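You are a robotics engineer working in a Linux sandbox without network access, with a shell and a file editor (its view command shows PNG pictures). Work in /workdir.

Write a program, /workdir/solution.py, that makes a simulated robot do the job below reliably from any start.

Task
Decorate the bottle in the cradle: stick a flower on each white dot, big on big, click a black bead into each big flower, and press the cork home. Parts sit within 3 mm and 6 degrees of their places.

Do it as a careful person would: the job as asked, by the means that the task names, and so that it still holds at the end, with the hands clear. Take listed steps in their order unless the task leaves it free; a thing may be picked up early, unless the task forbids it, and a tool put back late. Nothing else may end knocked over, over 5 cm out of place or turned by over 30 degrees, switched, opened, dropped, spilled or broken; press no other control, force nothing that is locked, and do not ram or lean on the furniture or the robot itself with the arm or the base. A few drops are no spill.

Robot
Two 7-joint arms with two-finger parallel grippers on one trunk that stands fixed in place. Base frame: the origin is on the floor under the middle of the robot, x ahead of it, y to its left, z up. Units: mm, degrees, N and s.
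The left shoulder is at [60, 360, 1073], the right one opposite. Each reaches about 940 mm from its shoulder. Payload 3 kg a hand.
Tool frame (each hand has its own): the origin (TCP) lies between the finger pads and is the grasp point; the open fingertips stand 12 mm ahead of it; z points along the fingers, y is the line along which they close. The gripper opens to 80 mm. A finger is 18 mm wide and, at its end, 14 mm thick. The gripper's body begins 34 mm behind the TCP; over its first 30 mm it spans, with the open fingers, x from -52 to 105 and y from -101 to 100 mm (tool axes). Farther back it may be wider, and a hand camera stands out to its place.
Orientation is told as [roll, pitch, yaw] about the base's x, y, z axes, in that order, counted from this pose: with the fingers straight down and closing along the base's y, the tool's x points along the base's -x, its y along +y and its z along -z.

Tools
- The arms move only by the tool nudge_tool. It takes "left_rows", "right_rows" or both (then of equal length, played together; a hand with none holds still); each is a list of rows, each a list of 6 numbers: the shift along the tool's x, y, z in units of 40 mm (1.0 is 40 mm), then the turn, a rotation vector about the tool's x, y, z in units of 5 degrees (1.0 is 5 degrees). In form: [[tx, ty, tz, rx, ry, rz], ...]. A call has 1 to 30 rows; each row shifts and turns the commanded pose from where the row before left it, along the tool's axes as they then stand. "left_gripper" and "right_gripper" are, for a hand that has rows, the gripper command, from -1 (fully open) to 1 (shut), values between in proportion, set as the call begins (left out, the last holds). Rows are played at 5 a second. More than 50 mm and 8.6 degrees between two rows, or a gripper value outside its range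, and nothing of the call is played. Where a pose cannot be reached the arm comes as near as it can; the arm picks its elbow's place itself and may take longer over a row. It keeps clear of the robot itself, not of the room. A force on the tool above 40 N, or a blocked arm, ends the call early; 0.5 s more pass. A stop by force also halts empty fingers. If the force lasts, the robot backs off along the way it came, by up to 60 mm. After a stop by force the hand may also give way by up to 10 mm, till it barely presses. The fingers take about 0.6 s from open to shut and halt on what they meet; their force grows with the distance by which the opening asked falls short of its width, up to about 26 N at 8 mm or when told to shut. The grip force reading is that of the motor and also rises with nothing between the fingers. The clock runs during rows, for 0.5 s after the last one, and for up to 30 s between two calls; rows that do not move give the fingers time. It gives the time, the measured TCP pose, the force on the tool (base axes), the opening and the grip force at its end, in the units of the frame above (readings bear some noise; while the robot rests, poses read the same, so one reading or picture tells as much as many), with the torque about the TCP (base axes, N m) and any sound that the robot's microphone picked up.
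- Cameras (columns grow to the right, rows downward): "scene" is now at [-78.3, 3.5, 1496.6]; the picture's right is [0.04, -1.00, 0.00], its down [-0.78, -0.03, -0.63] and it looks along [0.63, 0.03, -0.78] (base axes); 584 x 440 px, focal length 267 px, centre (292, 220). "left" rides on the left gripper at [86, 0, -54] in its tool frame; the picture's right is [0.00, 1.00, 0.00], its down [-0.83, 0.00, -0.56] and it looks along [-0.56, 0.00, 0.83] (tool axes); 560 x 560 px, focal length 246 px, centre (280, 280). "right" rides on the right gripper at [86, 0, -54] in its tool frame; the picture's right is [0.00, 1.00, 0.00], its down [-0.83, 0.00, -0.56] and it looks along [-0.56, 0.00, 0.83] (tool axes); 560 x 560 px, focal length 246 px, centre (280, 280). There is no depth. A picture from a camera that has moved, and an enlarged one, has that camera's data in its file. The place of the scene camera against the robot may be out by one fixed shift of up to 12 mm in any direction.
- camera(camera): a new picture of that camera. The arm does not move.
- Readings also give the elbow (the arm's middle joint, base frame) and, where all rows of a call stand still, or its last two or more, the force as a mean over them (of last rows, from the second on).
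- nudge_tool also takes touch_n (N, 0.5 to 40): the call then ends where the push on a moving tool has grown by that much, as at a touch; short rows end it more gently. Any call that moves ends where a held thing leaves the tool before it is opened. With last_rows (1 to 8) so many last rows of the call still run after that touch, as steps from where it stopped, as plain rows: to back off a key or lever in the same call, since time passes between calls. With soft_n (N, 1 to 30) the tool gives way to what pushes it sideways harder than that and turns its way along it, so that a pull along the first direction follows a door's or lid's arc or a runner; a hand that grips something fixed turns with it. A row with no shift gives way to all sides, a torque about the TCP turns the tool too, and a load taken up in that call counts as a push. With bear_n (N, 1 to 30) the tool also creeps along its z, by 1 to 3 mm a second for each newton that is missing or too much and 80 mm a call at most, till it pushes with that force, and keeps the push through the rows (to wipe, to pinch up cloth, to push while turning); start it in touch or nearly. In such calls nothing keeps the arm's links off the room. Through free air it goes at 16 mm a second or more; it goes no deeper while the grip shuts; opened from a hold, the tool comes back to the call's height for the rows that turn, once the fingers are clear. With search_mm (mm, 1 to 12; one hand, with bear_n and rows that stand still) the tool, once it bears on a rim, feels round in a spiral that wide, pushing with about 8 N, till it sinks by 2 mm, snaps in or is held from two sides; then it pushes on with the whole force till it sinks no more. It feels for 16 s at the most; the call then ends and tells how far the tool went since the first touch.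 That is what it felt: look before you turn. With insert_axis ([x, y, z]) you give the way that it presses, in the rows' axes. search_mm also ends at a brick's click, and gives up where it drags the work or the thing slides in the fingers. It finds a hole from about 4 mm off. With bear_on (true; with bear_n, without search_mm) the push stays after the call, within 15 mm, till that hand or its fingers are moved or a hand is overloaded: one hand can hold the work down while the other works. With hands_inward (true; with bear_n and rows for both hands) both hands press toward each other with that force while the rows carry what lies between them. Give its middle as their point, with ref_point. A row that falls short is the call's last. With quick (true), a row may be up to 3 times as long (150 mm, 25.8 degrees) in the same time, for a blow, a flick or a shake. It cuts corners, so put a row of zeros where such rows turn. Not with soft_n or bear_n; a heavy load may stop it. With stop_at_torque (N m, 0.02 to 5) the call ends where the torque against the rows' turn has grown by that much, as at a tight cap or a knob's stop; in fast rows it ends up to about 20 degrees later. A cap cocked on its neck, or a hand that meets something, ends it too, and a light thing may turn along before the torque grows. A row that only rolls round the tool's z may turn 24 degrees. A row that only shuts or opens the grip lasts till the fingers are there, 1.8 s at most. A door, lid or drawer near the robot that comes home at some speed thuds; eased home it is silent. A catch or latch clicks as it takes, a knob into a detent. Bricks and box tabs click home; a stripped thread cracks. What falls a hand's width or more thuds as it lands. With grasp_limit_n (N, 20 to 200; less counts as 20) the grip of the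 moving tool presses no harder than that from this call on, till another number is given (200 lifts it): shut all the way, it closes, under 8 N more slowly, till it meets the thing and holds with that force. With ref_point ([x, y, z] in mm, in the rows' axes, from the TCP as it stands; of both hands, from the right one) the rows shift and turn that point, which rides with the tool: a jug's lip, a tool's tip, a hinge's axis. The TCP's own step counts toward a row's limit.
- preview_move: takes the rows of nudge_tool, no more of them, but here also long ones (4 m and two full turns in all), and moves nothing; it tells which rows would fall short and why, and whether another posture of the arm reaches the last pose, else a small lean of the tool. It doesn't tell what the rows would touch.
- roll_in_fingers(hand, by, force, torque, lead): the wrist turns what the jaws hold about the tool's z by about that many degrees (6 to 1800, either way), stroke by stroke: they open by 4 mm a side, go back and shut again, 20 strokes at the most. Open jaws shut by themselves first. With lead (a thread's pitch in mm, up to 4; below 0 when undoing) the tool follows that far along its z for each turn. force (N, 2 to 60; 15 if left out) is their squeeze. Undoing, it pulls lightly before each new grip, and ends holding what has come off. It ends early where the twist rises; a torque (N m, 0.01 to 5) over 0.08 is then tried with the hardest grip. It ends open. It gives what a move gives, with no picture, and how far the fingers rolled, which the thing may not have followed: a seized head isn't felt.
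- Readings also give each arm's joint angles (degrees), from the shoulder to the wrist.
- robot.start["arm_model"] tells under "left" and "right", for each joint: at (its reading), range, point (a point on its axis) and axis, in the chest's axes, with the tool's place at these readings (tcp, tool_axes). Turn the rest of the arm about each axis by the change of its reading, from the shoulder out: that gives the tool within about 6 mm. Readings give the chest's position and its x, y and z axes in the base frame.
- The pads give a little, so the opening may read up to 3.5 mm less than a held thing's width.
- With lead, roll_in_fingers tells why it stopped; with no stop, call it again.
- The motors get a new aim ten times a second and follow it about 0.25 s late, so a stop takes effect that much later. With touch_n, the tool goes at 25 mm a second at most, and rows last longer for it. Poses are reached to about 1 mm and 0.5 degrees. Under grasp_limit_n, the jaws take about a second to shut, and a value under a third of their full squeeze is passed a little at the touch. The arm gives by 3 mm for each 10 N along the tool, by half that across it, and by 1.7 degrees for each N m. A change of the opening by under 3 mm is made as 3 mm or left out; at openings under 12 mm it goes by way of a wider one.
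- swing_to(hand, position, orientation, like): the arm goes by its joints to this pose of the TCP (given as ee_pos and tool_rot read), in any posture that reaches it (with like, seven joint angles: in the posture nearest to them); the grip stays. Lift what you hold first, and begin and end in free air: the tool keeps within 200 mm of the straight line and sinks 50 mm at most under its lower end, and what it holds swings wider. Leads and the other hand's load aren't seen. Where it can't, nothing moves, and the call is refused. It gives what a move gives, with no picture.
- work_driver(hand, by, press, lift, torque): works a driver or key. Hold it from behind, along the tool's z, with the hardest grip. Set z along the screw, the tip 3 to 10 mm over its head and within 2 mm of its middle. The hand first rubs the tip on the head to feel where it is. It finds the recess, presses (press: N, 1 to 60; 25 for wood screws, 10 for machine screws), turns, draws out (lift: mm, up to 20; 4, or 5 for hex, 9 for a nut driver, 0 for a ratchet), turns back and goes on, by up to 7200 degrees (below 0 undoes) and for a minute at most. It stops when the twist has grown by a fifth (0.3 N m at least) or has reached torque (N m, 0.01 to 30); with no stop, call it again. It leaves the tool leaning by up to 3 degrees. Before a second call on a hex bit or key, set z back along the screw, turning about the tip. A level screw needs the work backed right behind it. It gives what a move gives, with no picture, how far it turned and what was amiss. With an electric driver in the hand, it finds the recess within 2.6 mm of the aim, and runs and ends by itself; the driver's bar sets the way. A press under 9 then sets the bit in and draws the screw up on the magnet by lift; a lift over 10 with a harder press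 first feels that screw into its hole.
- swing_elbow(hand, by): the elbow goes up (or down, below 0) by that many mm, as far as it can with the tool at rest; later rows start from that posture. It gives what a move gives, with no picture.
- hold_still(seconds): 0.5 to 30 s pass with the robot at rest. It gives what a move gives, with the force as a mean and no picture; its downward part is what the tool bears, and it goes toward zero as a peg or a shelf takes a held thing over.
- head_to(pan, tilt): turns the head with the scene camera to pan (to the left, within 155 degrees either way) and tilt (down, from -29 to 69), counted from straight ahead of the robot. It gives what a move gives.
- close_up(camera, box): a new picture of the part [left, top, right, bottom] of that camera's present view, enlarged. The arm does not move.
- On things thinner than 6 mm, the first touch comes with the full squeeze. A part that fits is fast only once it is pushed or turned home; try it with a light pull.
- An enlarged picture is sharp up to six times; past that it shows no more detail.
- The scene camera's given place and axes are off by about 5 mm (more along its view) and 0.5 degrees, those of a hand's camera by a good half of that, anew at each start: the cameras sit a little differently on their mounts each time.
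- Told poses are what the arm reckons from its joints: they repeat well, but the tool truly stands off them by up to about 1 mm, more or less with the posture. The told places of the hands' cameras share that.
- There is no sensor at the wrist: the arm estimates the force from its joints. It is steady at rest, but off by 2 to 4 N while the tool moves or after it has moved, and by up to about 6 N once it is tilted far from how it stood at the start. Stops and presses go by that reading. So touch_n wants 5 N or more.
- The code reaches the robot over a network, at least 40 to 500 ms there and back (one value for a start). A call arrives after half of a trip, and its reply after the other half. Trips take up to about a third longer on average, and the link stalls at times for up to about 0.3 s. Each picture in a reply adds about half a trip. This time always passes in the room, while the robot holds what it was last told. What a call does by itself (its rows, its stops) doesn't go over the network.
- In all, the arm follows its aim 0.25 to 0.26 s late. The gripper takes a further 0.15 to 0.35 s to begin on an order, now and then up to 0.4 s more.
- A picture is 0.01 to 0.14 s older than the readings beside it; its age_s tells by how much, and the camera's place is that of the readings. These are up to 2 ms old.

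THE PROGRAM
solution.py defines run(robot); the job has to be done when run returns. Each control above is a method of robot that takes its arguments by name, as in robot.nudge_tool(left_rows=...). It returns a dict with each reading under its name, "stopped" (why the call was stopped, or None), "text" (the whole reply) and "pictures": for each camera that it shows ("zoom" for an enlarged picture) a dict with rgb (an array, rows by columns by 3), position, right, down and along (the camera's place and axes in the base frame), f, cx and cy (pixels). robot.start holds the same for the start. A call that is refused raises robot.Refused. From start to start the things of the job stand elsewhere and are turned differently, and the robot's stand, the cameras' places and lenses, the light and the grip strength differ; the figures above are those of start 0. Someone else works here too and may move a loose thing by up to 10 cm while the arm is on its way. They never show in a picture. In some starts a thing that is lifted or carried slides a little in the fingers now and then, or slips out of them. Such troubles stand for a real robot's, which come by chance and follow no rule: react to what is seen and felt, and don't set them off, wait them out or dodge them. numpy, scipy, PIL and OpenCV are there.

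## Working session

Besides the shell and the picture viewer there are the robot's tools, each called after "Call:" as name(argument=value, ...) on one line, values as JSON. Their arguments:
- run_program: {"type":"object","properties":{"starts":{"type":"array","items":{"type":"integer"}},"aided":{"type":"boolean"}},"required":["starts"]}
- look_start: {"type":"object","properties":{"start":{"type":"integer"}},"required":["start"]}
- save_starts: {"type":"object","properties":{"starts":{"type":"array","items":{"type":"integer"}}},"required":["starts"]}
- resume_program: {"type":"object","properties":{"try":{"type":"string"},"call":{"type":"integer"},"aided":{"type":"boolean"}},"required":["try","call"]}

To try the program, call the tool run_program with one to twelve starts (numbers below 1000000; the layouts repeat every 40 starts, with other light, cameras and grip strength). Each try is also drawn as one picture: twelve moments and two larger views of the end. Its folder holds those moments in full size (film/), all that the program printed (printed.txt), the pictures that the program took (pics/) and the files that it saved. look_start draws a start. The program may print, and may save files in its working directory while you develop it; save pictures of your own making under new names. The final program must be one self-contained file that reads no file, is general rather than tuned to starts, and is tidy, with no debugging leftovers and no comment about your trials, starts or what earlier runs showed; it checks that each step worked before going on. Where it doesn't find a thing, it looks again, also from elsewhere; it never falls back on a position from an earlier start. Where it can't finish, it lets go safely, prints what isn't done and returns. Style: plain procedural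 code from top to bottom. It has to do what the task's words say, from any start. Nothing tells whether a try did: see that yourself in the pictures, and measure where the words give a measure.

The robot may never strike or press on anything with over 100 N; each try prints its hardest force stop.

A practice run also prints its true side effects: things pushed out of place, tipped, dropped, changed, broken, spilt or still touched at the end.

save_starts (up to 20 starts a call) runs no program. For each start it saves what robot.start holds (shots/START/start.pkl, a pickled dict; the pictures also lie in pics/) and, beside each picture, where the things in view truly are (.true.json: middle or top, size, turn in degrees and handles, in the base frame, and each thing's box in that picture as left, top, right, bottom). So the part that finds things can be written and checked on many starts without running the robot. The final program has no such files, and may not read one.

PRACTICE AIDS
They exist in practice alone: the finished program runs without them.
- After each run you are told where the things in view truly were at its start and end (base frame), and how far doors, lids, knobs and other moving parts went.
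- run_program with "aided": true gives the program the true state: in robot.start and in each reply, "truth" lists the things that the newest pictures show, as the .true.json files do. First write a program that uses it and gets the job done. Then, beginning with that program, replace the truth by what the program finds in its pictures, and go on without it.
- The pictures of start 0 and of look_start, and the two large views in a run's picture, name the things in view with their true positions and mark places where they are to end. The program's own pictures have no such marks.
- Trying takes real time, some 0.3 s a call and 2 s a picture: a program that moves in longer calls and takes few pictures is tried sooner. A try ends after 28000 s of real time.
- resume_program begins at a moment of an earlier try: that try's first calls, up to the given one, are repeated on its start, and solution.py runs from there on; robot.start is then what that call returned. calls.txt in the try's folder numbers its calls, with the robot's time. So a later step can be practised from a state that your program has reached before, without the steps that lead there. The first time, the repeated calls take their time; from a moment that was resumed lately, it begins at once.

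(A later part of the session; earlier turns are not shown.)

```bash
cd /workdir; cat src/c_*.py src/d_*.py src/e_*.py
```

```text
# ---------------------------------------------------------------- pictures

def as_view(picture, camera):
    """A picture with the place and axes of its camera, corrected by the calibration."""
    axes = np.array([picture["right"], picture["down"], picture["along"]]).T
    view = {"rgb": picture["rgb"], "f": picture["f"], "mid": np.r_[picture["cx"], picture["cy"]],
            "eye": np.array(picture["position"]), "axes": axes, "camera": camera}
    if camera in HANDS:
        view.update(pose=state[camera]["pose"], opening=state[camera]["opening"])
        view = remounted(view, state[camera]["mount"])
    return view


def remounted(view, mount):
    """The view after a shift and a turn of its camera on the mount, and a shift in the room."""
    eye = view["eye"] + view["axes"] @ mount[:3] + mount[6:]
    return dict(view, eye=eye, axes=view["axes"] @ turn(mount[3:6]))


def pixels_of(view, points):
    seen = (points - view["eye"]) @ view["axes"]
    return view["mid"] + view["f"] * seen[..., :2] / seen[..., 2:]


def rays_of(view, pixels):
    flat = (np.asarray(pixels, float) - view["mid"]) / view["f"]
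    return np.concatenate([flat, np.ones_like(flat[..., :1])], -1) @ view["axes"].T


def on_level(view, pixels, height):
    """Where the pixels lie on a level plane."""
    rays = rays_of(view, pixels)
    return view["eye"] + rays * (height - view["eye"][2]) / rays[..., 2:]


def scale_at(view, point):
    """Pixels for each mm at a point."""
    return view["f"] / ((point - view["eye"]) @ view["axes"][:, 2])


def picture(camera):
    return as_view(state["robot"].camera(camera=camera)["pictures"][camera], camera)


def enlarged(camera, middle, half, size=(560, 560)):
    """An enlarged picture of a square about a pixel."""
    half = int(np.clip(half, size[0] / 12 + 1, min(size) / 2))
    left, top = np.clip(np.round(middle).astype(int) - half, 0, np.array(size) - 2 * half).tolist()
    reply = state["robot"].close_up(camera=camera, box=[left, top, left + 2 * half, top + 2 * half])
    return as_view(reply["pictures"]["zoom"], camera)


def close_up(hand, point, radius):
    """An enlarged picture, from the hand's camera, of what lies within a radius of a point."""
    arm = state[hand]
    tool = axes_of(arm["pose"])
    axes = np.c_[[0, 1, 0], np.cross(CAMERA_SIGHT, [0, 1, 0]), CAMERA_SIGHT]
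    lens = state["robot"].start["pictures"][hand]
    view = remounted({"eye": arm["pose"][:3] + tool @ CAMERA_PLACE, "axes": tool @ axes,
                      "f": lens["f"], "mid": np.r_[lens["cx"], lens["cy"]]}, arm["mount"])
    return enlarged(hand, pixels_of(view, point), 1.1 * radius * scale_at(view, point))


def face(hand, point, distance, sights=(-UP,), aside=0):
    """Bring the hand's camera to face a point, looking so many degrees aside of the sights."""
    aim = CAMERA_PLACE + CAMERA_SIGHT * distance
    poses = np.array([pose_with(point, aim, 0, pitch, yaw)
                      for pitch in range(-30, 46, 15) for yaw in range(-240, 241, 20)])
    poses = poses[clearance(poses, 80, obstacles()) > 20]
    if not len(poses):
        return False
    apart = np.min([angle_between(axes_of(poses) @ CAMERA_SIGHT, sight) for sight in sights], 0)
    hidden = screened(point + revolved([(9, 3)], 6), carried(poses, CAMERA_PLACE[None])).mean(1)
    cost = strain(hand, poses) + effort(hand, poses) + np.abs(apart - aside) / 12 + 3 * hidden
    make_room_for(hand)
    return any(travel(hand, poses[k], 80) for k in cheapest(cost, 15))


def smooth_colours(view, blur=1.0):
    """Red, green and blue of a picture, with the grain taken out."""
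    return cv2.GaussianBlur(view["rgb"].astype(np.float32), (0, 0), blur).transpose(2, 0, 1)


def blobs(mask, least):
    """The connected patches of a mask, largest first, each as an array of pixels."""
    count, labels, stats, _ = cv2.connectedComponentsWithStats(mask.astype(np.uint8))
    order = [k for k in 1 + np.argsort(-stats[1:, 4]) if stats[k, 4] >= least]
    return [np.argwhere(labels == k)[:, ::-1] + 0.5 for k in order[:60]]


def filled(view, pixels, grow=0):
    """A mask of the hull round these pixels, grown by so many pixels."""
    mask = np.zeros(view["rgb"].shape[:2], np.uint8)
    hull = cv2.convexHull(np.clip(pixels, -5000, 5000).astype(np.int32))
    cv2.fillConvexPoly(mask, hull, 1)
    if grow >= 1:
        cv2.polylines(mask, [hull], True, 1, int(2 * grow))
    return mask > 0


def sample(image, pixels):
    grid = (pixels - 0.5).astype(np.float32)
    return cv2.remap(image, grid[..., 0], grid[..., 1], cv2.INTER_LINEAR,
                     borderMode=cv2.BORDER_REPLICATE)


def find_circle(view, image, centre, radius, reach):
    """The rim of a nearly level disc that is brighter than its surroundings.

    Gives its centre, its radius and the share of the rim that was seen.
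    """
    angles = np.linspace(0, 2 * np.pi, 60, endpoint=False)
    spokes = np.c_[np.cos(angles), np.sin(angles)]
    oval = np.c_[np.cos(2 * angles), np.sin(2 * angles)]
    for reach in (reach, reach / 2, reach / 4):
        radii = np.linspace(radius - reach, radius + reach, 61)
        flat = spokes[:, None] * radii[:, None]
        shades = sample(image, pixels_of(view, centre + flat @ np.eye(2, 3)))
        drops = cv2.GaussianBlur(-np.gradient(shades, axis=1), (0, 1), 2)
        rim = flat[np.arange(len(flat)), drops.argmax(1)]
        fit = least_squares(lambda x: np.linalg.norm(rim - x[:2], axis=1) - x[2] - oval @ x[3:],
                            [0, 0, radius, 0, 0], loss="cauchy", f_scale=reach / 10)
        centre, radius = centre + np.r_[fit.x[:2], 0], fit.x[2]
    limit = 0.1 + 0.6 / scale_at(view, centre)
    return centre, radius, np.mean((np.abs(fit.fun) < limit) & (drops.max(1) > 0))


# ---------------------------------------------------------------- shapes

def revolved(profile, count=24):
    """Points round the z axis for a profile of (radius, z)."""
    angles = np.linspace(0, 2 * np.pi, count, endpoint=False)
    return np.array([[r * np.cos(a), r * np.sin(a), z] for r, z in profile for a in angles])


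def flower_shape(spread, length, width):
    """Five oval petals with rounded tops, the first one along x."""
    profile = [(0.92, -4.5), (1, -2), (0.99, 2.1), (0.86, 3.6), (0.55, 4.5)]
    petal = revolved(profile) * [length, width, 1] + [spread, 0, 0]
    petal = np.vstack([petal, revolved([(2, -4.5), (2, 4.5)], 10)])
    return [petal @ turn(UP * 72 * k).T for k in range(5)]


def bottle_shape():
    """The flat bottle on its side, in the bench frame."""
    rings = [(-52, 22, 18), (-48, 34, 20), (-38, 46.5, 22), (-24, 51.5, 22), (94, 47.5, 22),
             (100, 45, 20), (102.5, 40, 16)]
    angles = np.linspace(0, 2 * np.pi, 40, endpoint=False)
    across, high = [np.sign(w) * np.abs(w) ** 0.5 for w in (np.cos(angles), np.sin(angles))]
    body = [np.c_[np.full(len(angles), u), across * v, high * z] for u, v, z in rings]
    neck = revolved([(13.5, -102), (15, -100), (17.5, -86)])[:, [2, 0, 1]]
    return [np.vstack(body), neck]


# A shape is a list of convex pieces. A part has its origin in the middle of the band where it
# is gripped, and goes in along its -z.
HEADS = {"bead": [(5.35, -3.9), (5.8, -3.3), (5.8, 3.5), (3.4, 6)],
         "cork": [(14.5, -9.5), (15.9, -8.5), (15.9, 7.5), (13.8, 9.5)]}
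SHAPES = {
    "big": flower_shape(8.7, 5.25, 5.45),
    "small": flower_shape(5.35, 3.65, 3.55),
    "bead": [revolved(HEADS["bead"]), revolved([(1.5, -9.9), (2.25, -8.6), (2.25, -3)])],
    "cork": [revolved(HEADS["cork"]), revolved([(8.5, -25.5), (10.5, -23), (10.5, -9)])],
    "bottle": bottle_shape()}
COMPASS = np.array([[np.cos(a), np.sin(a)] for a in np.arange(48) * np.pi / 24])


def points_of(part):
    return np.vstack(SHAPES[part["kind"]]) @ part["axes"].T + part["centre"]


def tilt_of(part):
    return angle_between(part["axes"][:, 2], UP)


def outline_of(view, pixels):
    """How far a patch of pixels reaches in each direction of the picture."""
    hull = cv2.convexHull(pixels.astype(np.float32))[:, 0]
    ends = hull[(hull @ COMPASS.T).argmax(0)]
    inside = ((ends > 2) & (ends < np.array(view["rgb"].shape[1::-1]) - 2)).all(1)
    return {"view": view, "reach": (ends * COMPASS).sum(1) + 0.3, "use": inside}


def fit_shape(part, outlines, shift=(50, 50, 50), twist=(0.01, 0.01, 90), soft=1):
    """Move a part till it fills its outlines.

    `shift` and `twist` tell how far it may be off along and about each axis of the room.
    The result has a "misfit" in mm.
    """
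    def moved(x):
        return dict(part, centre=part["centre"] + x[:3], axes=turn(x[3:]) @ part["axes"])

    def misses(x):
        points = points_of(moved(x))
        return np.concatenate([
            line["use"] * ((pixels_of(line["view"], points) @ COMPASS.T).max(0) - line["reach"])
            / scale_at(line["view"], part["centre"]) for line in outlines])

    def residuals(x):
        errors = misses(x)
        return np.r_[errors / (1 + (errors / soft) ** 2) ** 0.25, x / np.r_[shift, twist]]

    x = least_squares(residuals, np.full(6, 0.01), x_scale=[1, 1, 1, 5, 5, 5], max_nfev=30).x
    return dict(moved(x), misfit=np.abs(misses(x)).mean())


# ---------------------------------------------------------------- the bottle and the cameras

def blue_patches(view, least):
    red, green, blue = smooth_colours(view)
    mask = (blue > 1.6 * red + 12) & (blue > 1.2 * green)
    return blobs(cv2.morphologyEx(mask.astype(np.uint8), cv2.MORPH_CLOSE, np.ones((3, 3))), least)


def white_patches(view, patch):
    """The white patches that lie within a blue one."""
    red, green, blue = smooth_colours(view)
    body = filled(view, patch)
    white = body & (red > 0.72 * blue) & (blue > 0.8 * red) & (red > 0.5 * np.median(blue[body]))
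    return blobs(white, max(6, len(patch) / 400))


def dot_count(view, patch):
    """How many filled ellipses of white a blue patch has."""
    count = 0
    for spot in white_patches(view, patch):
        long, short = np.sqrt(np.linalg.eigvalsh(np.cov(spot.T)))[::-1]
        count += long < 3 * short and abs(len(spot) / (4 * np.pi * long * short) - 1) < 0.05
    return count


def fit_bottle(view, patch):
    """The level bottle that best fills a blue patch."""
    ray = rays_of(view, patch.mean(0))
    distance = view["f"] * np.sqrt(15000 / filled(view, patch).sum())
    guesses = [{"kind": "bottle", "centre": view["eye"] + ray * distance, "axes": turn(UP * yaw)}
               for yaw in range(0, 360, 45)]
    fits = [fit_shape(guess, [outline_of(view, patch)], (500,) * 3, (0.01, 0.01, 500), soft=2)
            for guess in guesses]
    return min(fits, key=lambda fit: fit["misfit"])


def find_bottle():
    """Look round with the head for the blue bottle that has white dots."""
    robot = state["robot"]
    pan, tilt = robot.start["head pan, tilt"]
    for aim in [None, (pan - 20, tilt), (pan + 20, tilt), (0, 35), (0, 65), (-45, 50), (45, 50)]:
        if aim:
            robot.head_to(pan=aim[0], tilt=aim[1])
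        scene = picture("scene")
        size = scene["rgb"].shape[1::-1]
        for patch in blue_patches(scene, 80)[:5]:
            view = enlarged("scene", patch.mean(0), 0.7 * np.ptp(patch, axis=0).max(), size)
            for body in blue_patches(view, 3000)[:2]:
                if dot_count(view, body) >= 3:
                    bottle = fit_bottle(view, body)
                    if bottle["misfit"] < 4:
                        return bottle
    raise Trouble("the bottle with the white dots was not found")


def dots_in(view, patch, height):
    """Centre and radius of each white dot that a view shows, on a level plane."""
    red = smooth_colours(view)[0]
    dots = []
    for spot in white_patches(view, patch):
        points = on_level(view, spot, height)
        radius = np.sqrt(2 * points[:, :2].var(0).sum())
        if 4 < radius < 14:
            centre, radius, seen = find_circle(view, red, points.mean(0), radius, 2.5)
            if seen > 0.7:
                dots.append((centre, radius))
    return dots


def paint_level(across):
    """The height of the bottle's rounded top, so far from its middle line."""
    return 22.4 * (1 - np.abs(across / 50) ** 3.5) ** (1 / 3.5)


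def painted_spot(seat):
    """The middle of a seat's dot, on the paint."""
    bottle = state["bottle"]
    across = (seat["centre"] - bottle["centre"]) @ bottle["axes"][:, 1]
    return np.r_[seat["centre"][:2], bottle["centre"][2] + paint_level(across)]


def paint_plan(view, bottle):
    """The paint on the bottle's top, drawn to scale from a view, and how much of it shows."""
    top = np.dstack([PLAN_U, PLAN_V, paint_level(PLAN_V)]) @ bottle["axes"].T + bottle["centre"]
    pixels = pixels_of(view, top)
    hidden = hidden_by_hand(view).copy()
    for part in fitted():
        hidden |= filled(view, pixels_of(view, points_of(part)), 2.5 * scale_at(view, part["centre"]))
    red, green, blue = [sample(colour, pixels) for colour in true_colours(view)]
    shows = ((sample(hidden.astype(np.float32), pixels) == 0) & (red < 1.5 * blue + 10)
             & ((pixels > 2) & (pixels < len(hidden) - 2)).all(2)
             & ((top - view["eye"]) @ view["axes"][:, 2] > 20))
    return np.clip((green + 2) / (blue + 2), 0.3, 1.1), cv2.erode(shows.astype(np.float32), np.ones((5, 5)))


def by_its_paint(bottle, view):
    """The bottle, shifted and turned till its paint lies where the view shows it."""
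    def detail(image, shows, blur):
        fine, coarse = [cv2.GaussianBlur(image * shows, (0, 0), width)
                        / (cv2.GaussianBlur(shows, (0, 0), width) + 1e-4) for width in (blur, 4 * blur)]
        return (fine - coarse) / (np.std((fine - coarse)[shows > 0]) + 1e-6)

    for blur in (6, 6, 3, 3, 1.5, 1.5, 1.5):
        paint, shows = paint_plan(view, bottle)
        if shows.mean() < 0.05:
            raise Trouble("the paint of the bottle is not in sight")
        now, bare = detail(paint, shows, blur), detail(state["paint"], shows, blur)
        along_v, along_u = np.gradient((now + bare) / 2, PLAN_V[:, 0], PLAN_U[0])
        slopes = np.dstack([along_u, along_v, np.radians(PLAN_U * along_v - PLAN_V * along_u)])[shows > 0]
        errors = (bare - now)[shows > 0]
        u, v, yaw = np.linalg.solve(slopes.T @ slopes + np.eye(3), slopes.T @ errors)
        bottle = dict(bottle, centre=bottle["centre"] + bottle["axes"] @ [u, v, 0],
                      axes=turn(UP * yaw) @ bottle["axes"])
    return dict(bottle, match=np.mean((now * bare)[shows > 0]))


def notch_pixels(view):
    """The two black notches between the shut finger pads, or None."""
    shade = cv2.GaussianBlur(np.log(view["rgb"].mean(2) + 6), (0, 0), 3)
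    pits = np.minimum(*[cv2.morphologyEx(shade, cv2.MORPH_BLACKHAT, np.ones(size))
                        for size in ((1, 25), (25, 1))])
    spots = blobs(pits > max(0.2, 0.4 * pits.max()), 12)
    spots = [(spot.mean(0), sample(pits, spot.mean(0)[None, None])[0, 0]) for spot in spots]
    expected = pixels_of(view, view["pose"][:3] + PAD_NOTCHES @ axes_of(view["pose"]).T)
    apart = expected[1, 1] - expected[0, 1]
    pairs = [(depth_a * depth_b, np.array([a, b])) for a, depth_a in spots for b, depth_b in spots
             if abs(a[0] - b[0]) < 8 and 0.82 < (b[1] - a[1]) / apart < 1.25]
    return max(pairs, key=lambda pair: pair[0])[1] if pairs else None


def calibration_views(hand):
    """Views of the bottle from above and from well-spread sides."""
    views = []
    for aside in (0, 38, 38, 38):
        sights = [view["axes"][:, 2] for view in views] or [-UP]
        if face(hand, from_bench(UP * BOTTLE_TOP), 230, sights, aside):
            views.append(close_up(hand, from_bench([0, 0, 0]), 135))
    return views


def calibrate(hand):
    """Find how the hand's camera truly sits, and with it the bottle and its dots."""
    arm = state[hand]
    arm["mount"] = np.zeros(9)
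    views = calibration_views(hand)
    if len(views) < 2:
        return False
    set_opening(hand, 0)
    shut = enlarged(hand, [280, 380], 55)
    notches = notch_pixels(shut)
    views = [view for view in views if blue_patches(view, 3000)]
    patches = [blue_patches(view, 3000)[0] for view in views]
    if len(views) < 2:
        return False
    offset = np.mean([view["pose"][:3] + axes_of(view["pose"]) @ CAMERA_PLACE - view["eye"]
                      for view in views + [shut]], 0)

    outlines = [outline_of(view, patch) for view, patch in zip(views, patches)]
    bottle = fit_shape(state["bench"], outlines)
    height = bottle["centre"][2] + BOTTLE_TOP
    dots, sightings = [], []
    for view, patch in zip(views, patches):
        for centre, radius in dots_in(view, patch, height):
            near = [k for k, dot in enumerate(dots) if np.linalg.norm(dot[0] - centre) < 16]
            if not near:
                dots.append((centre, radius))
            sightings.append((view, pixels_of(view, centre), near[0] if near else len(dots) - 1))

    def residuals(x):
        mount = np.r_[x[:6], offset]
        centres = np.c_[x[7:].reshape(-1, 2), np.full(len(dots), x[6])]
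        errors = [(pixels_of(remounted(view, mount), centres[k]) - pixel) / scale_at(view, centres[k])
                  for view, pixel, k in sightings]
        if notches is not None:
            marks = shut["pose"][:3] + PAD_NOTCHES @ axes_of(shut["pose"]).T
            errors += list(3 * (pixels_of(remounted(shut, mount), marks) - notches)
                           / scale_at(shut, marks[0]))
        return np.r_[np.ravel(errors), x[:3] / 30, x[3:6]]

    if len(sightings) < 8:
        return False
    x = np.r_[np.zeros(6), height, np.ravel([dot[0][:2] for dot in dots])]
    x = least_squares(residuals, x, loss="soft_l1", f_scale=0.5).x
    if np.median(np.abs(residuals(x))) > 0.6:
        return False
    arm["mount"] = np.r_[x[:6], offset]
    outlines = [dict(line, view=remounted(line["view"], arm["mount"])) for line in outlines]
    bottle["centre"][2] = x[6] - BOTTLE_TOP
    bottle = fit_shape(bottle, outlines, (50, 50, 0.01))
    print(hand, 'misfit', bottle["misfit"])  # DEV
    if bottle["misfit"] > 1.5:
        return False
    state["bench"] = state["bottle"] = arm["bench"] = bottle
    arm["dots"] = [{"centre": np.r_[x[7 + 2 * k:9 + 2 * k], x[6]], "radius": dot[1]}
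                   for k, dot in enumerate(dots) if sum(s[2] == k for s in sightings) >= 2]
    white = np.median([view["rgb"][int(pixel[1]), int(pixel[0])] for view, pixel, _ in sightings], 0)
    arm["white"] = white / white[1]
    print(hand, 'mount', arm["mount"].round(2), 'res %.2f' % np.median(np.abs(residuals(x))), 'n', len(sightings), notches is not None, 'bench', arm["bench"]["centre"].round(1), 'yaw %.2f' % np.degrees(np.arctan2(*arm["bench"]["axes"][1::-1, 0])), 'misfit %.2f' % arm["bench"]["misfit"])  # DEV
    return True
```

```bash
cd /workdir; grep -h "^   dot" runs/03[45]*/log.txt | awk '{print $NF}' | sort -n | uniq -c; grep -h "contact" runs/03[45]*/log.txt | cut -c1-170 | sed 's/  */ /g' | awk 'NR%2==0' | head -50; grep -h "^!" runs/03[45]*/out.txt
```

```text
      1 0.5
      1 0.88
      2 0.97
      1 0.98
     83 1.0
 contact p40 big [-3 23 27] tilt 1 m 0.87 err [-0.7 0.5 -1. ] tt 1 off [ 0.3 0.6 1. 0.4 -0.2 0. ] miss [-0.8 1.6 0. ]
 contact p55 big [29 -7 27] tilt 1 m 0.80 err [-0.1 0.9 -1. ] tt 0 off [ 0.2 -0.2 0.4 0.1 0. -0.3] miss [0.2 0.4 0. ]
 contact p73 small [43 27 27] tilt 0 m 0.81 err [-0.4 -1.3 -0.4] tt 0 off [ 0.4 -0.1 -0.1 0.1 0.2 -0. ] miss [ 0. -0.9 0. ]
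 contact p90 small [ 62 -24 27] tilt 0 m 0.79 err [-0.1 1.1 -1. ] tt 0 off [ 1. 0.4 0.4 0. -0.2 0.1] miss [ 0.6 -0.1 0. ]
 contact p23 big [-14 -20 26] tilt 0 m 0.79 err [ 1.5 -0.5 -0.7] tt 1 off [ 0. 0.1 0.3 0.1 -0. -0. ] miss [ 0.9 -0. -0. ]
 contact p47 big [ 0 24 26] tilt 0 m 0.80 err [ 1.6 0.3 -0.7] tt 0 off [ 0.5 0.3 0.5 0.1 -0. -0. ] miss [ 0.8 0.2 -0. ]
 contact p71 big [29 -7 27] tilt 4 m 0.76 err [-0.3 -2.3 -0.7] tt 4 off [ 0.3 0. 0.9 0.1 -0.3 0.3] miss [0.7 0.2 0. ]
 contact p106 small [ 61 -23 27] tilt 0 m 0.84 err [1.1 0.8 0.3] tt 0 off [ 1.1 -0.4 0.4 -0.3 0.1 0.3] miss [ 1.2 -0.5 -0. ]
 contact p123 small [72 10 27] tilt 0 m 0.76 err [ 0.9 0.6 -1.2] tt 0 off [ 0.7 -0.6 0.6 -0.1 0.1 -0.2] miss [2. 0.1 0. ]
 contact p24 big [-15 -22 26] tilt 1 m 0.81 err [ 0.5 0.2 -1.1] tt 0 off [ 0.1 0.6 -1.1 -0.2 0.2 0.5] miss [-0.4 0.9 -0. ]
 contact p41 big [-14 -21 26] tilt 0 m 0.81 err [ 0.1 -0.4 -1. ] tt 0 off [ 0.5 -0.4 -0.2 0.1 -0.1 -0.1] miss [ 0.3 -0.9 -0. ]
 contact p60 big [-1 22 26] tilt 0 m 0.73 err [ 1. 0.5 -1.1] tt 0 off [-0.1 -0.1 0.1 0. 0.1 0.2] miss [-0.4 -0.1 -0. ]
 contact p95 big [27 -8 27] tilt 0 m 0.84 err [ 0.1 0.9 -1. ] tt 0 off [-0.6 0.6 0.7 0.1 0.4 0.1] miss [-1. 1.7 -0. ]
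 contact p117 small [45 28 27] tilt 0 m 0.63 err [ 0.8 0.8 -1. ] tt 1 off [ 1.1 0.4 1.1 -0.1 -0.1 0.2] miss [3. 1.7 0. ]
 contact p119 small [44 25 27] tilt 1 m 0.63 err [ 0.8 1. -1. ] tt 1 off [0.5 0.1 1. 0.3 0.1 0.2] miss [-0. -0.1 0. ]
 contact p151 small [72 7 27] tilt 0 m 0.80 err [ 0.5 1.2 -1. ] tt 1 off [-0.1 0.1 0.3 0.1 0.2 0. ] miss [0.3 1.2 0. ]
 contact p23 big [-13 -20 26] tilt 1 m 0.79 err [ 0.5 0.6 -0.8] tt 0 off [ 0.8 0.1 0.2 0.2 -0.2 -0.1] miss [ 1.3 0.2 -0. ]
 contact p41 big [ 0 23 26] tilt 1 m 0.79 err [ 1.2 0.4 -0.8] tt 1 off [ 0.2 0.4 0.2 -0. -0.3 0.2] miss [ 0.7 0.9 -0. ]
 contact p43 big [ 0 22 26] tilt 1 m 0.79 err [ 0.8 -0. -0.8] tt 0 off [ 0. 0.5 0.3 -0. 0.1 0.1] miss [ 0.3 0.4 -0. ]
 contact p61 big [29 -8 26] tilt 1 m 0.73 err [ 0.1 -0.4 0.2] tt 0 off [ 0.2 0.2 -0.3 0. 0.1 0. ] miss [ 0.9 -0.1 -0. ]
 contact p93 small [ 60 -25 27] tilt 0 m 0.81 err [ 0.2 0.7 -0.8] tt 0 off [ 0.7 -0.1 0.5 -0.2 -0.4 -0. ] miss [ 0.8 0.3 -0. ]
 contact p24 big [-14 -20 26] tilt 0 m 0.81 err [ 1.6 -0.5 -0.7] tt 1 off [-0.2 0.2 0.6 0. 0.1 0.3] miss [ 0.3 0.1 -0. ]
 contact p69 big [ 1 24 27] tilt 1 m 0.72 err [ 1.6 -1.6 -0.7] tt 0 off [ 0.1 -0.2 0.4 0.2 -0.2 0.2] miss [ 0.8 -1. -0. ]
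 contact p88 big [-1 23 26] tilt 0 m 0.77 err [ 1.2 -1.8 -0.7] tt 0 off [ 0.2 0.2 -0.2 0. 0.1 0.1] miss [-0.2 0.2 -0. ]
 contact p34 big [-14 -19 27] tilt 0 m 0.85 err [-1. 1.5 -1. ] tt 0 off [1. 0.6 1.1 0.1 0.2 0.2] miss [0.9 1.3 0. ]
 contact p51 big [-2 22 27] tilt 1 m 0.84 err [-1. 0.4 -1. ] tt 1 off [ 0.6 0.1 1. -0. -0.4 -0.1] miss [-0.6 1. 0. ]
 contact p27 big [-12 -22 26] tilt 1 m 0.71 err [ 0.1 0.3 -0.5] tt 0 off [ 0.7 -0. 0.1 0. 0. -0.1] miss [ 0.7 -0.4 -0. ]
 contact p275 big [ 0 24 26] tilt 1 m 0.60 err [ 2.3 -0.4 -1. ] tt 0 off [ 0.5 -1.1 -0.1 -0.2 -0. 0.3] miss [ 0.4 -1.2 -0. ]
 contact p295 big [-19 -18 27] tilt 1 m 0.25 err [4.6 2.2 0.6] tt 0 off [ 2.7 0.2 7.6 0.2 -0.2 -0. ] miss [-1.1 1.5 0. ]
 contact p297 big [-16 -17 27] tilt 1 m 0.32 err [ 8.2 -0. 0.5] tt 0 off [ 2. -0.9 4.4 -0.3 0.3 -0.1] miss [ 1.5 -0.7 0. ]
 contact p27 big [-14 -21 26] tilt 0 m 0.78 err [-1.3 0.3 -0.2] tt 0 off [-0.5 -0.2 0.6 -0.2 0.1 -0. ] miss [-0.2 0. -0. ]
 contact p224 big [-6 24 26] tilt 1 m 0.53 err [ 1.2 -1.2 -0.8] tt 0 off [-0. -0.1 -0.6 0. -0.1 -0.1] miss [-0.3 -0.4 -0. ]
! fill: the left arm was stopped: stopped in row 9 (left hand): the held thing left the tool; the 
! put_aside: the big flower is not between the fingers
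! fill: no loose cork was found
! fill: no loose cork was found
! fill: no loose cork was found
! fill: no loose cork was found
! fill: no loose cork was found
! fill: no loose cork was found
! fill: no loose cork was found
! fill: no loose cork was found
! fill: the small flower does not sit well in the fingers
! fill: the big flower is no longer where it was
! with_either_hand: the fingertips met nothing to press on
! with_either_hand: the fingertips met nothing to press on
! with_either_hand: the fingertips met nothing to press on
! fill: the bead is no longer where it was
! with_either_hand: the fingertips met nothing to press on
! set_flower: the flower did not stay on the middle of its dot
```

```bash
cd /workdir; for d in runs/035*; do echo $d; grep -c "    x " $d/log.txt; done; grep -h "    x " runs/03[45]*/log.txt | cut -c1-330 | awk 'NR%25==1' | head -30
```

```text
runs/035_start24
5
runs/035_start3
0
runs/035_start5
0
runs/035_start7
0
    x right 0 [671 198 953   0  30 200] [687 132 933   0 -15  80] right hand would fall short: row 3, 4 (row 3: the arm is stretched; short by 2.0 mm and 4.0 degrees; another posture of the arm reaches the last pose)
    x right 90 [ 747 -226  867    0   45 -140] [678 201 952   0  30 220] right hand would fall short: row 7, 8, 9, 10, 11, 12, 13, 14, 15, 16, 17 (row 7: joint 1 at its end (1 is at the shoulder); short by 8.0 mm and 8.0 degrees; another posture of the arm reaches the last pose)
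    x right 200 [ 747 -226  867    0   45 -140] [668 164 939   0  45 240] right hand would fall short: row 20 (row 20: joint 1 at its end (1 is at the shoulder); short by 6.0 mm and 0.0 degrees; another posture of the arm reaches the last pose)
```

```bash
cd /workdir; for d in runs/034*; do echo $d; grep " seat " $d/log.txt | tail -10 | sed 's/  */ /g' | cut -c1-120; grep FINAL $d/out.txt; done; cat runs/034_start0/out.txt
```

```text
runs/034_start0
 seat p152 big [ -6 -22 26] tilt 1 m 0.80 err [-0.3 -1.2 0.3] tt 0 off [0.4 0.2]
 seat p152 big [ 8 23 26] tilt 1 m 0.87 err [-0.6 -0.2 0.5] tt 0 off [ 0.9 -0. ]
 seat p152 big [40 -8 26] tilt 1 m 0.80 err [-0.2 -0.9 0.5] tt 0 off [ 0.9 -0. ]
 seat p152 small [56 27 26] tilt 1 m 0.75 err [-0. -0.7 0.5] tt 0 off [1.7 0.2]
 seat p152 small [ 76 -26 26] tilt 1 m 0.50 err [-0.3 -0.7 0.5] tt 0 off [ 1.3 -0.1]
 seat p152 small [87 9 26] tilt 0 m 0.66 err [ 0.6 -0.8 0.5] tt 0 off [0.2 0.1]
 seat p152 bead [ 8 23 36] tilt 1 m 0.86 err [-0.5 -0.1 -0.1] tt 0 off [ 0.5 -0.1]
 seat p152 bead [40 -8 36] tilt 1 m 0.79 err [-0.1 -1. -0.1] tt 0 off [ 0.7 -0.2]
 seat p152 bead [ -6 -23 36] tilt 0 m 0.76 err [-0.5 -1.2 -0.3] tt 0 off [-0.4 -0.2]
 seat p152 cork [-104 -1 0] tilt 90 m 0.70 err [ 0. -1. 0.] tt 90 off [-8.8 0.7]
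FINAL bi 0.7 z26 t0, bi 0.6 z26 t0, bi 1.4 z26 t0, sm 2.0 z26 t0, sm 0.7 z26 t0, sm 1.6 z26 t0, be 0.7 z34 t0, be 1.4 z34 t0, be 0.6 z34 t0, cork [-103.9    1.1    0. ] t90 y180
runs/034_start24
 seat p446 bead [-29 -20 36] tilt 2 m 0.67 err [-1.1 1.3 -1.2] tt 0 off [-3.9 -0.3]
 seat p484 big [-28 -20 26] tilt 2 m 0.72 err [-1. 0.7 -0.7] tt 0 off [-1.9 0.2]
 seat p484 big [-10 24 26] tilt 1 m 0.78 err [-0.4 0.7 -0.6] tt 0 off [-0. -0.5]
 seat p484 big [18 -8 26] tilt 2 m 0.86 err [-1.1 0.9 -0.4] tt 0 off [-2. 0.3]
 seat p484 small [37 25 26] tilt 1 m 0.64 err [-0.4 0.6 -0.3] tt 0 off [-0.3 -0.5]
 seat p484 small [ 56 -29 26] tilt 2 m 0.73 err [-0.8 0.5 -0.4] tt 0 off [ 1.3 -0.6]
 seat p484 small [69 3 26] tilt 1 m 0.78 err [-1. 0.1 -0.3] tt 0 off [ 1. -1.4]
 seat p484 bead [-10 24 36] tilt 2 m 0.67 err [-0.2 1.1 -1.1] tt 0 off [-1.7 -0.6]
 seat p484 bead [18 -8 36] tilt 1 m 0.86 err [-1.2 1. -1. ] tt 0 off [-3.5 -0.1]
 seat p484 bead [-29 -20 36] tilt 2 m 0.71 err [-1.1 1.3 -1.2] tt 0 off [-3.9 -0.3]
FINAL bi 1.6 z26 t0, bi 2.6 z26 t0, bi 2.4 z26 t0, sm 1.2 z26 t0, sm 1.3 z26 t0, sm 1.3 z26 t0, be 1.6 z34 t0, be 2.6 z34 t0, be 2.4 z34 t0, cork [-1316.   -320.3  -775. ] t90 y257
runs/034_start3
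 seat p202 big [-12 -20 26] tilt 1 m 0.82 err [ 0.3 -0.2 -0.2] tt 0 off [-2.3 -0.2]
 seat p202 big [ 5 24 26] tilt 1 m 0.92 err [ 0.3 -0.6 -0.2] tt 0 off [-0.5 -1. ]
 seat p202 big [37 -7 26] tilt 0 m 0.80 err [-0.2 -0.8 -0.2] tt 0 off [0.7 0.9]
 seat p202 small [53 26 26] tilt 0 m 0.75 err [ 0.6 -0.8 -0.1] tt 0 off [ 0.1 -1.3]
 seat p202 small [ 72 -27 26] tilt 1 m 0.51 err [ 0.8 -0.3 -0.2] tt 0 off [ 0.6 -0.1]
 seat p202 small [86 6 26] tilt 0 m 0.62 err [ 0.9 0.2 -0.1] tt 0 off [ 1.4 -0.8]
 seat p202 bead [ 5 24 36] tilt 1 m 0.88 err [ 0.3 -0.6 -0.8] tt 0 off [-1. -0.3]
 seat p202 bead [38 -7 36] tilt 1 m 0.81 err [-0.2 -1.1 -0.7] tt 0 off [0.6 1.8]
 seat p202 bead [-12 -20 36] tilt 1 m 0.75 err [-0. -0.3 -0.9] tt 0 off [-2.6 0.2]
 seat p202 cork [-107 7 0] tilt 90 m 0.64 err [-0.3 0.1 -0.6] tt 90 off [-9.5 0. ]
FINAL bi 0.9 z26 t0, bi 2.8 z26 t0, bi 1.8 z26 t0, sm 1.8 z26 t0, sm 2.2 z26 t0, sm 1.0 z26 t0, be 1.8 z34 t0, be 0.9 z34 t0, be 2.8 z34 t0, cork [-1.04e+02 -1.00e-01  0.00e+00] t90 y180
runs/034_start4
 seat p169 big [ -9 -22 26] tilt 1 m 0.72 err [-0. -0.8 -0.2] tt 0 off [-0.2 -0. ]
 seat p169 big [ 5 22 26] tilt 1 m 0.83 err [ 0.1 -0.7 -0.1] tt 0 off [ 0.3 -1. ]
 seat p169 big [38 -8 26] tilt 1 m 0.69 err [-0.3 -0.4 -0.1] tt 0 off [0.9 0.6]
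 seat p169 small [52 27 26] tilt 1 m 0.63 err [ 0.1 -0.5 0. ] tt 0 off [ 0.7 -0.4]
 seat p169 small [ 73 -25 26] tilt 1 m 0.38 err [ 0.6 -0.6 -0. ] tt 0 off [1.2 0.9]
 seat p169 small [82 9 26] tilt 0 m 0.57 err [ 0.7 -0.2 -0.1] tt 0 off [-1.7 0.5]
 seat p169 bead [ 5 22 36] tilt 1 m 0.85 err [ 0.1 -0.7 -0.7] tt 0 off [ 0.2 -0.9]
 seat p169 bead [38 -7 36] tilt 1 m 0.67 err [-0.1 -0.5 -0.6] tt 0 off [0.9 0.8]
 seat p169 bead [-10 -22 36] tilt 0 m 0.70 err [-0.2 -0.8 -0.8] tt 0 off [-0.5 -0.3]
 seat p169 cork [-107 -1 0] tilt 89 m 0.66 err [-0.2 -0.8 -0.5] tt 90 off [-8.5 0.1]
FINAL bi 0.6 z26 t0, bi 0.8 z26 t0, bi 1.4 z26 t0, sm 0.4 z26 t0, sm 1.1 z26 t0, sm 2.7 z26 t0, be 0.6 z34 t0, be 1.4 z34 t0, be 0.8 z34 t0, cork [-103.9   -0.7    0. ] t90 y0
big v-22 try1 l STUCK pitch 0 way [-1. -0.] push 5.3 f 2.2 moved 0.2 slip 0.22 (true -0.71) from [ 0.5 -0. ] slid 1.3 paint 0.96
big v23 try1 r STUCK pitch 0 way [-1. -0.] push 3.2 f 3.3 moved -0.2 slip 0.01 (true -0.39) from [-0.3 -1.5] slid 2.7 paint 0.94
big v-6 try1 r STUCK pitch 0 way [-1. -0.] push 5.3 f 0.1 moved -0.4 slip -0.15 (true -0.85) from [-0.   0.5] slid 4.3 paint 0.93
small v28 try1 l STUCK pitch 0 way [-1.  0.] push 4.6 f 2.8 moved 0.2 slip 0.06 (true -0.49) from [ 1.2 -0.3] slid 5.7 paint 0.95
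small v-24 try1 r STUCK pitch 0 way [-1. -0.] push 5.3 f 0.8 moved -0.3 slip -0.16 (true 0.24) from [1.1 0.7] slid 7.4 paint 0.93
small v10 try1 r STUCK pitch 0 way [-1.  0.] push 6.0 f 2.5 moved 0.1 slip 0.15 (true 0.70) from [-0.2  0.7] slid 9.1 paint 0.94
HOME 1111111111 tries [1, 1, 1, 1, 1, 1, 1, 1, 1, 1] real 1057
FINAL bi 0.7 z26 t0, bi 0.6 z26 t0, bi 1.4 z26 t0, sm 2.0 z26 t0, sm 0.7 z26 t0, sm 1.6 z26 t0, be 0.7 z34 t0, be 1.4 z34 t0, be 0.6 z34 t0, cork [-103.9    1.1    0. ] t90 y180
```

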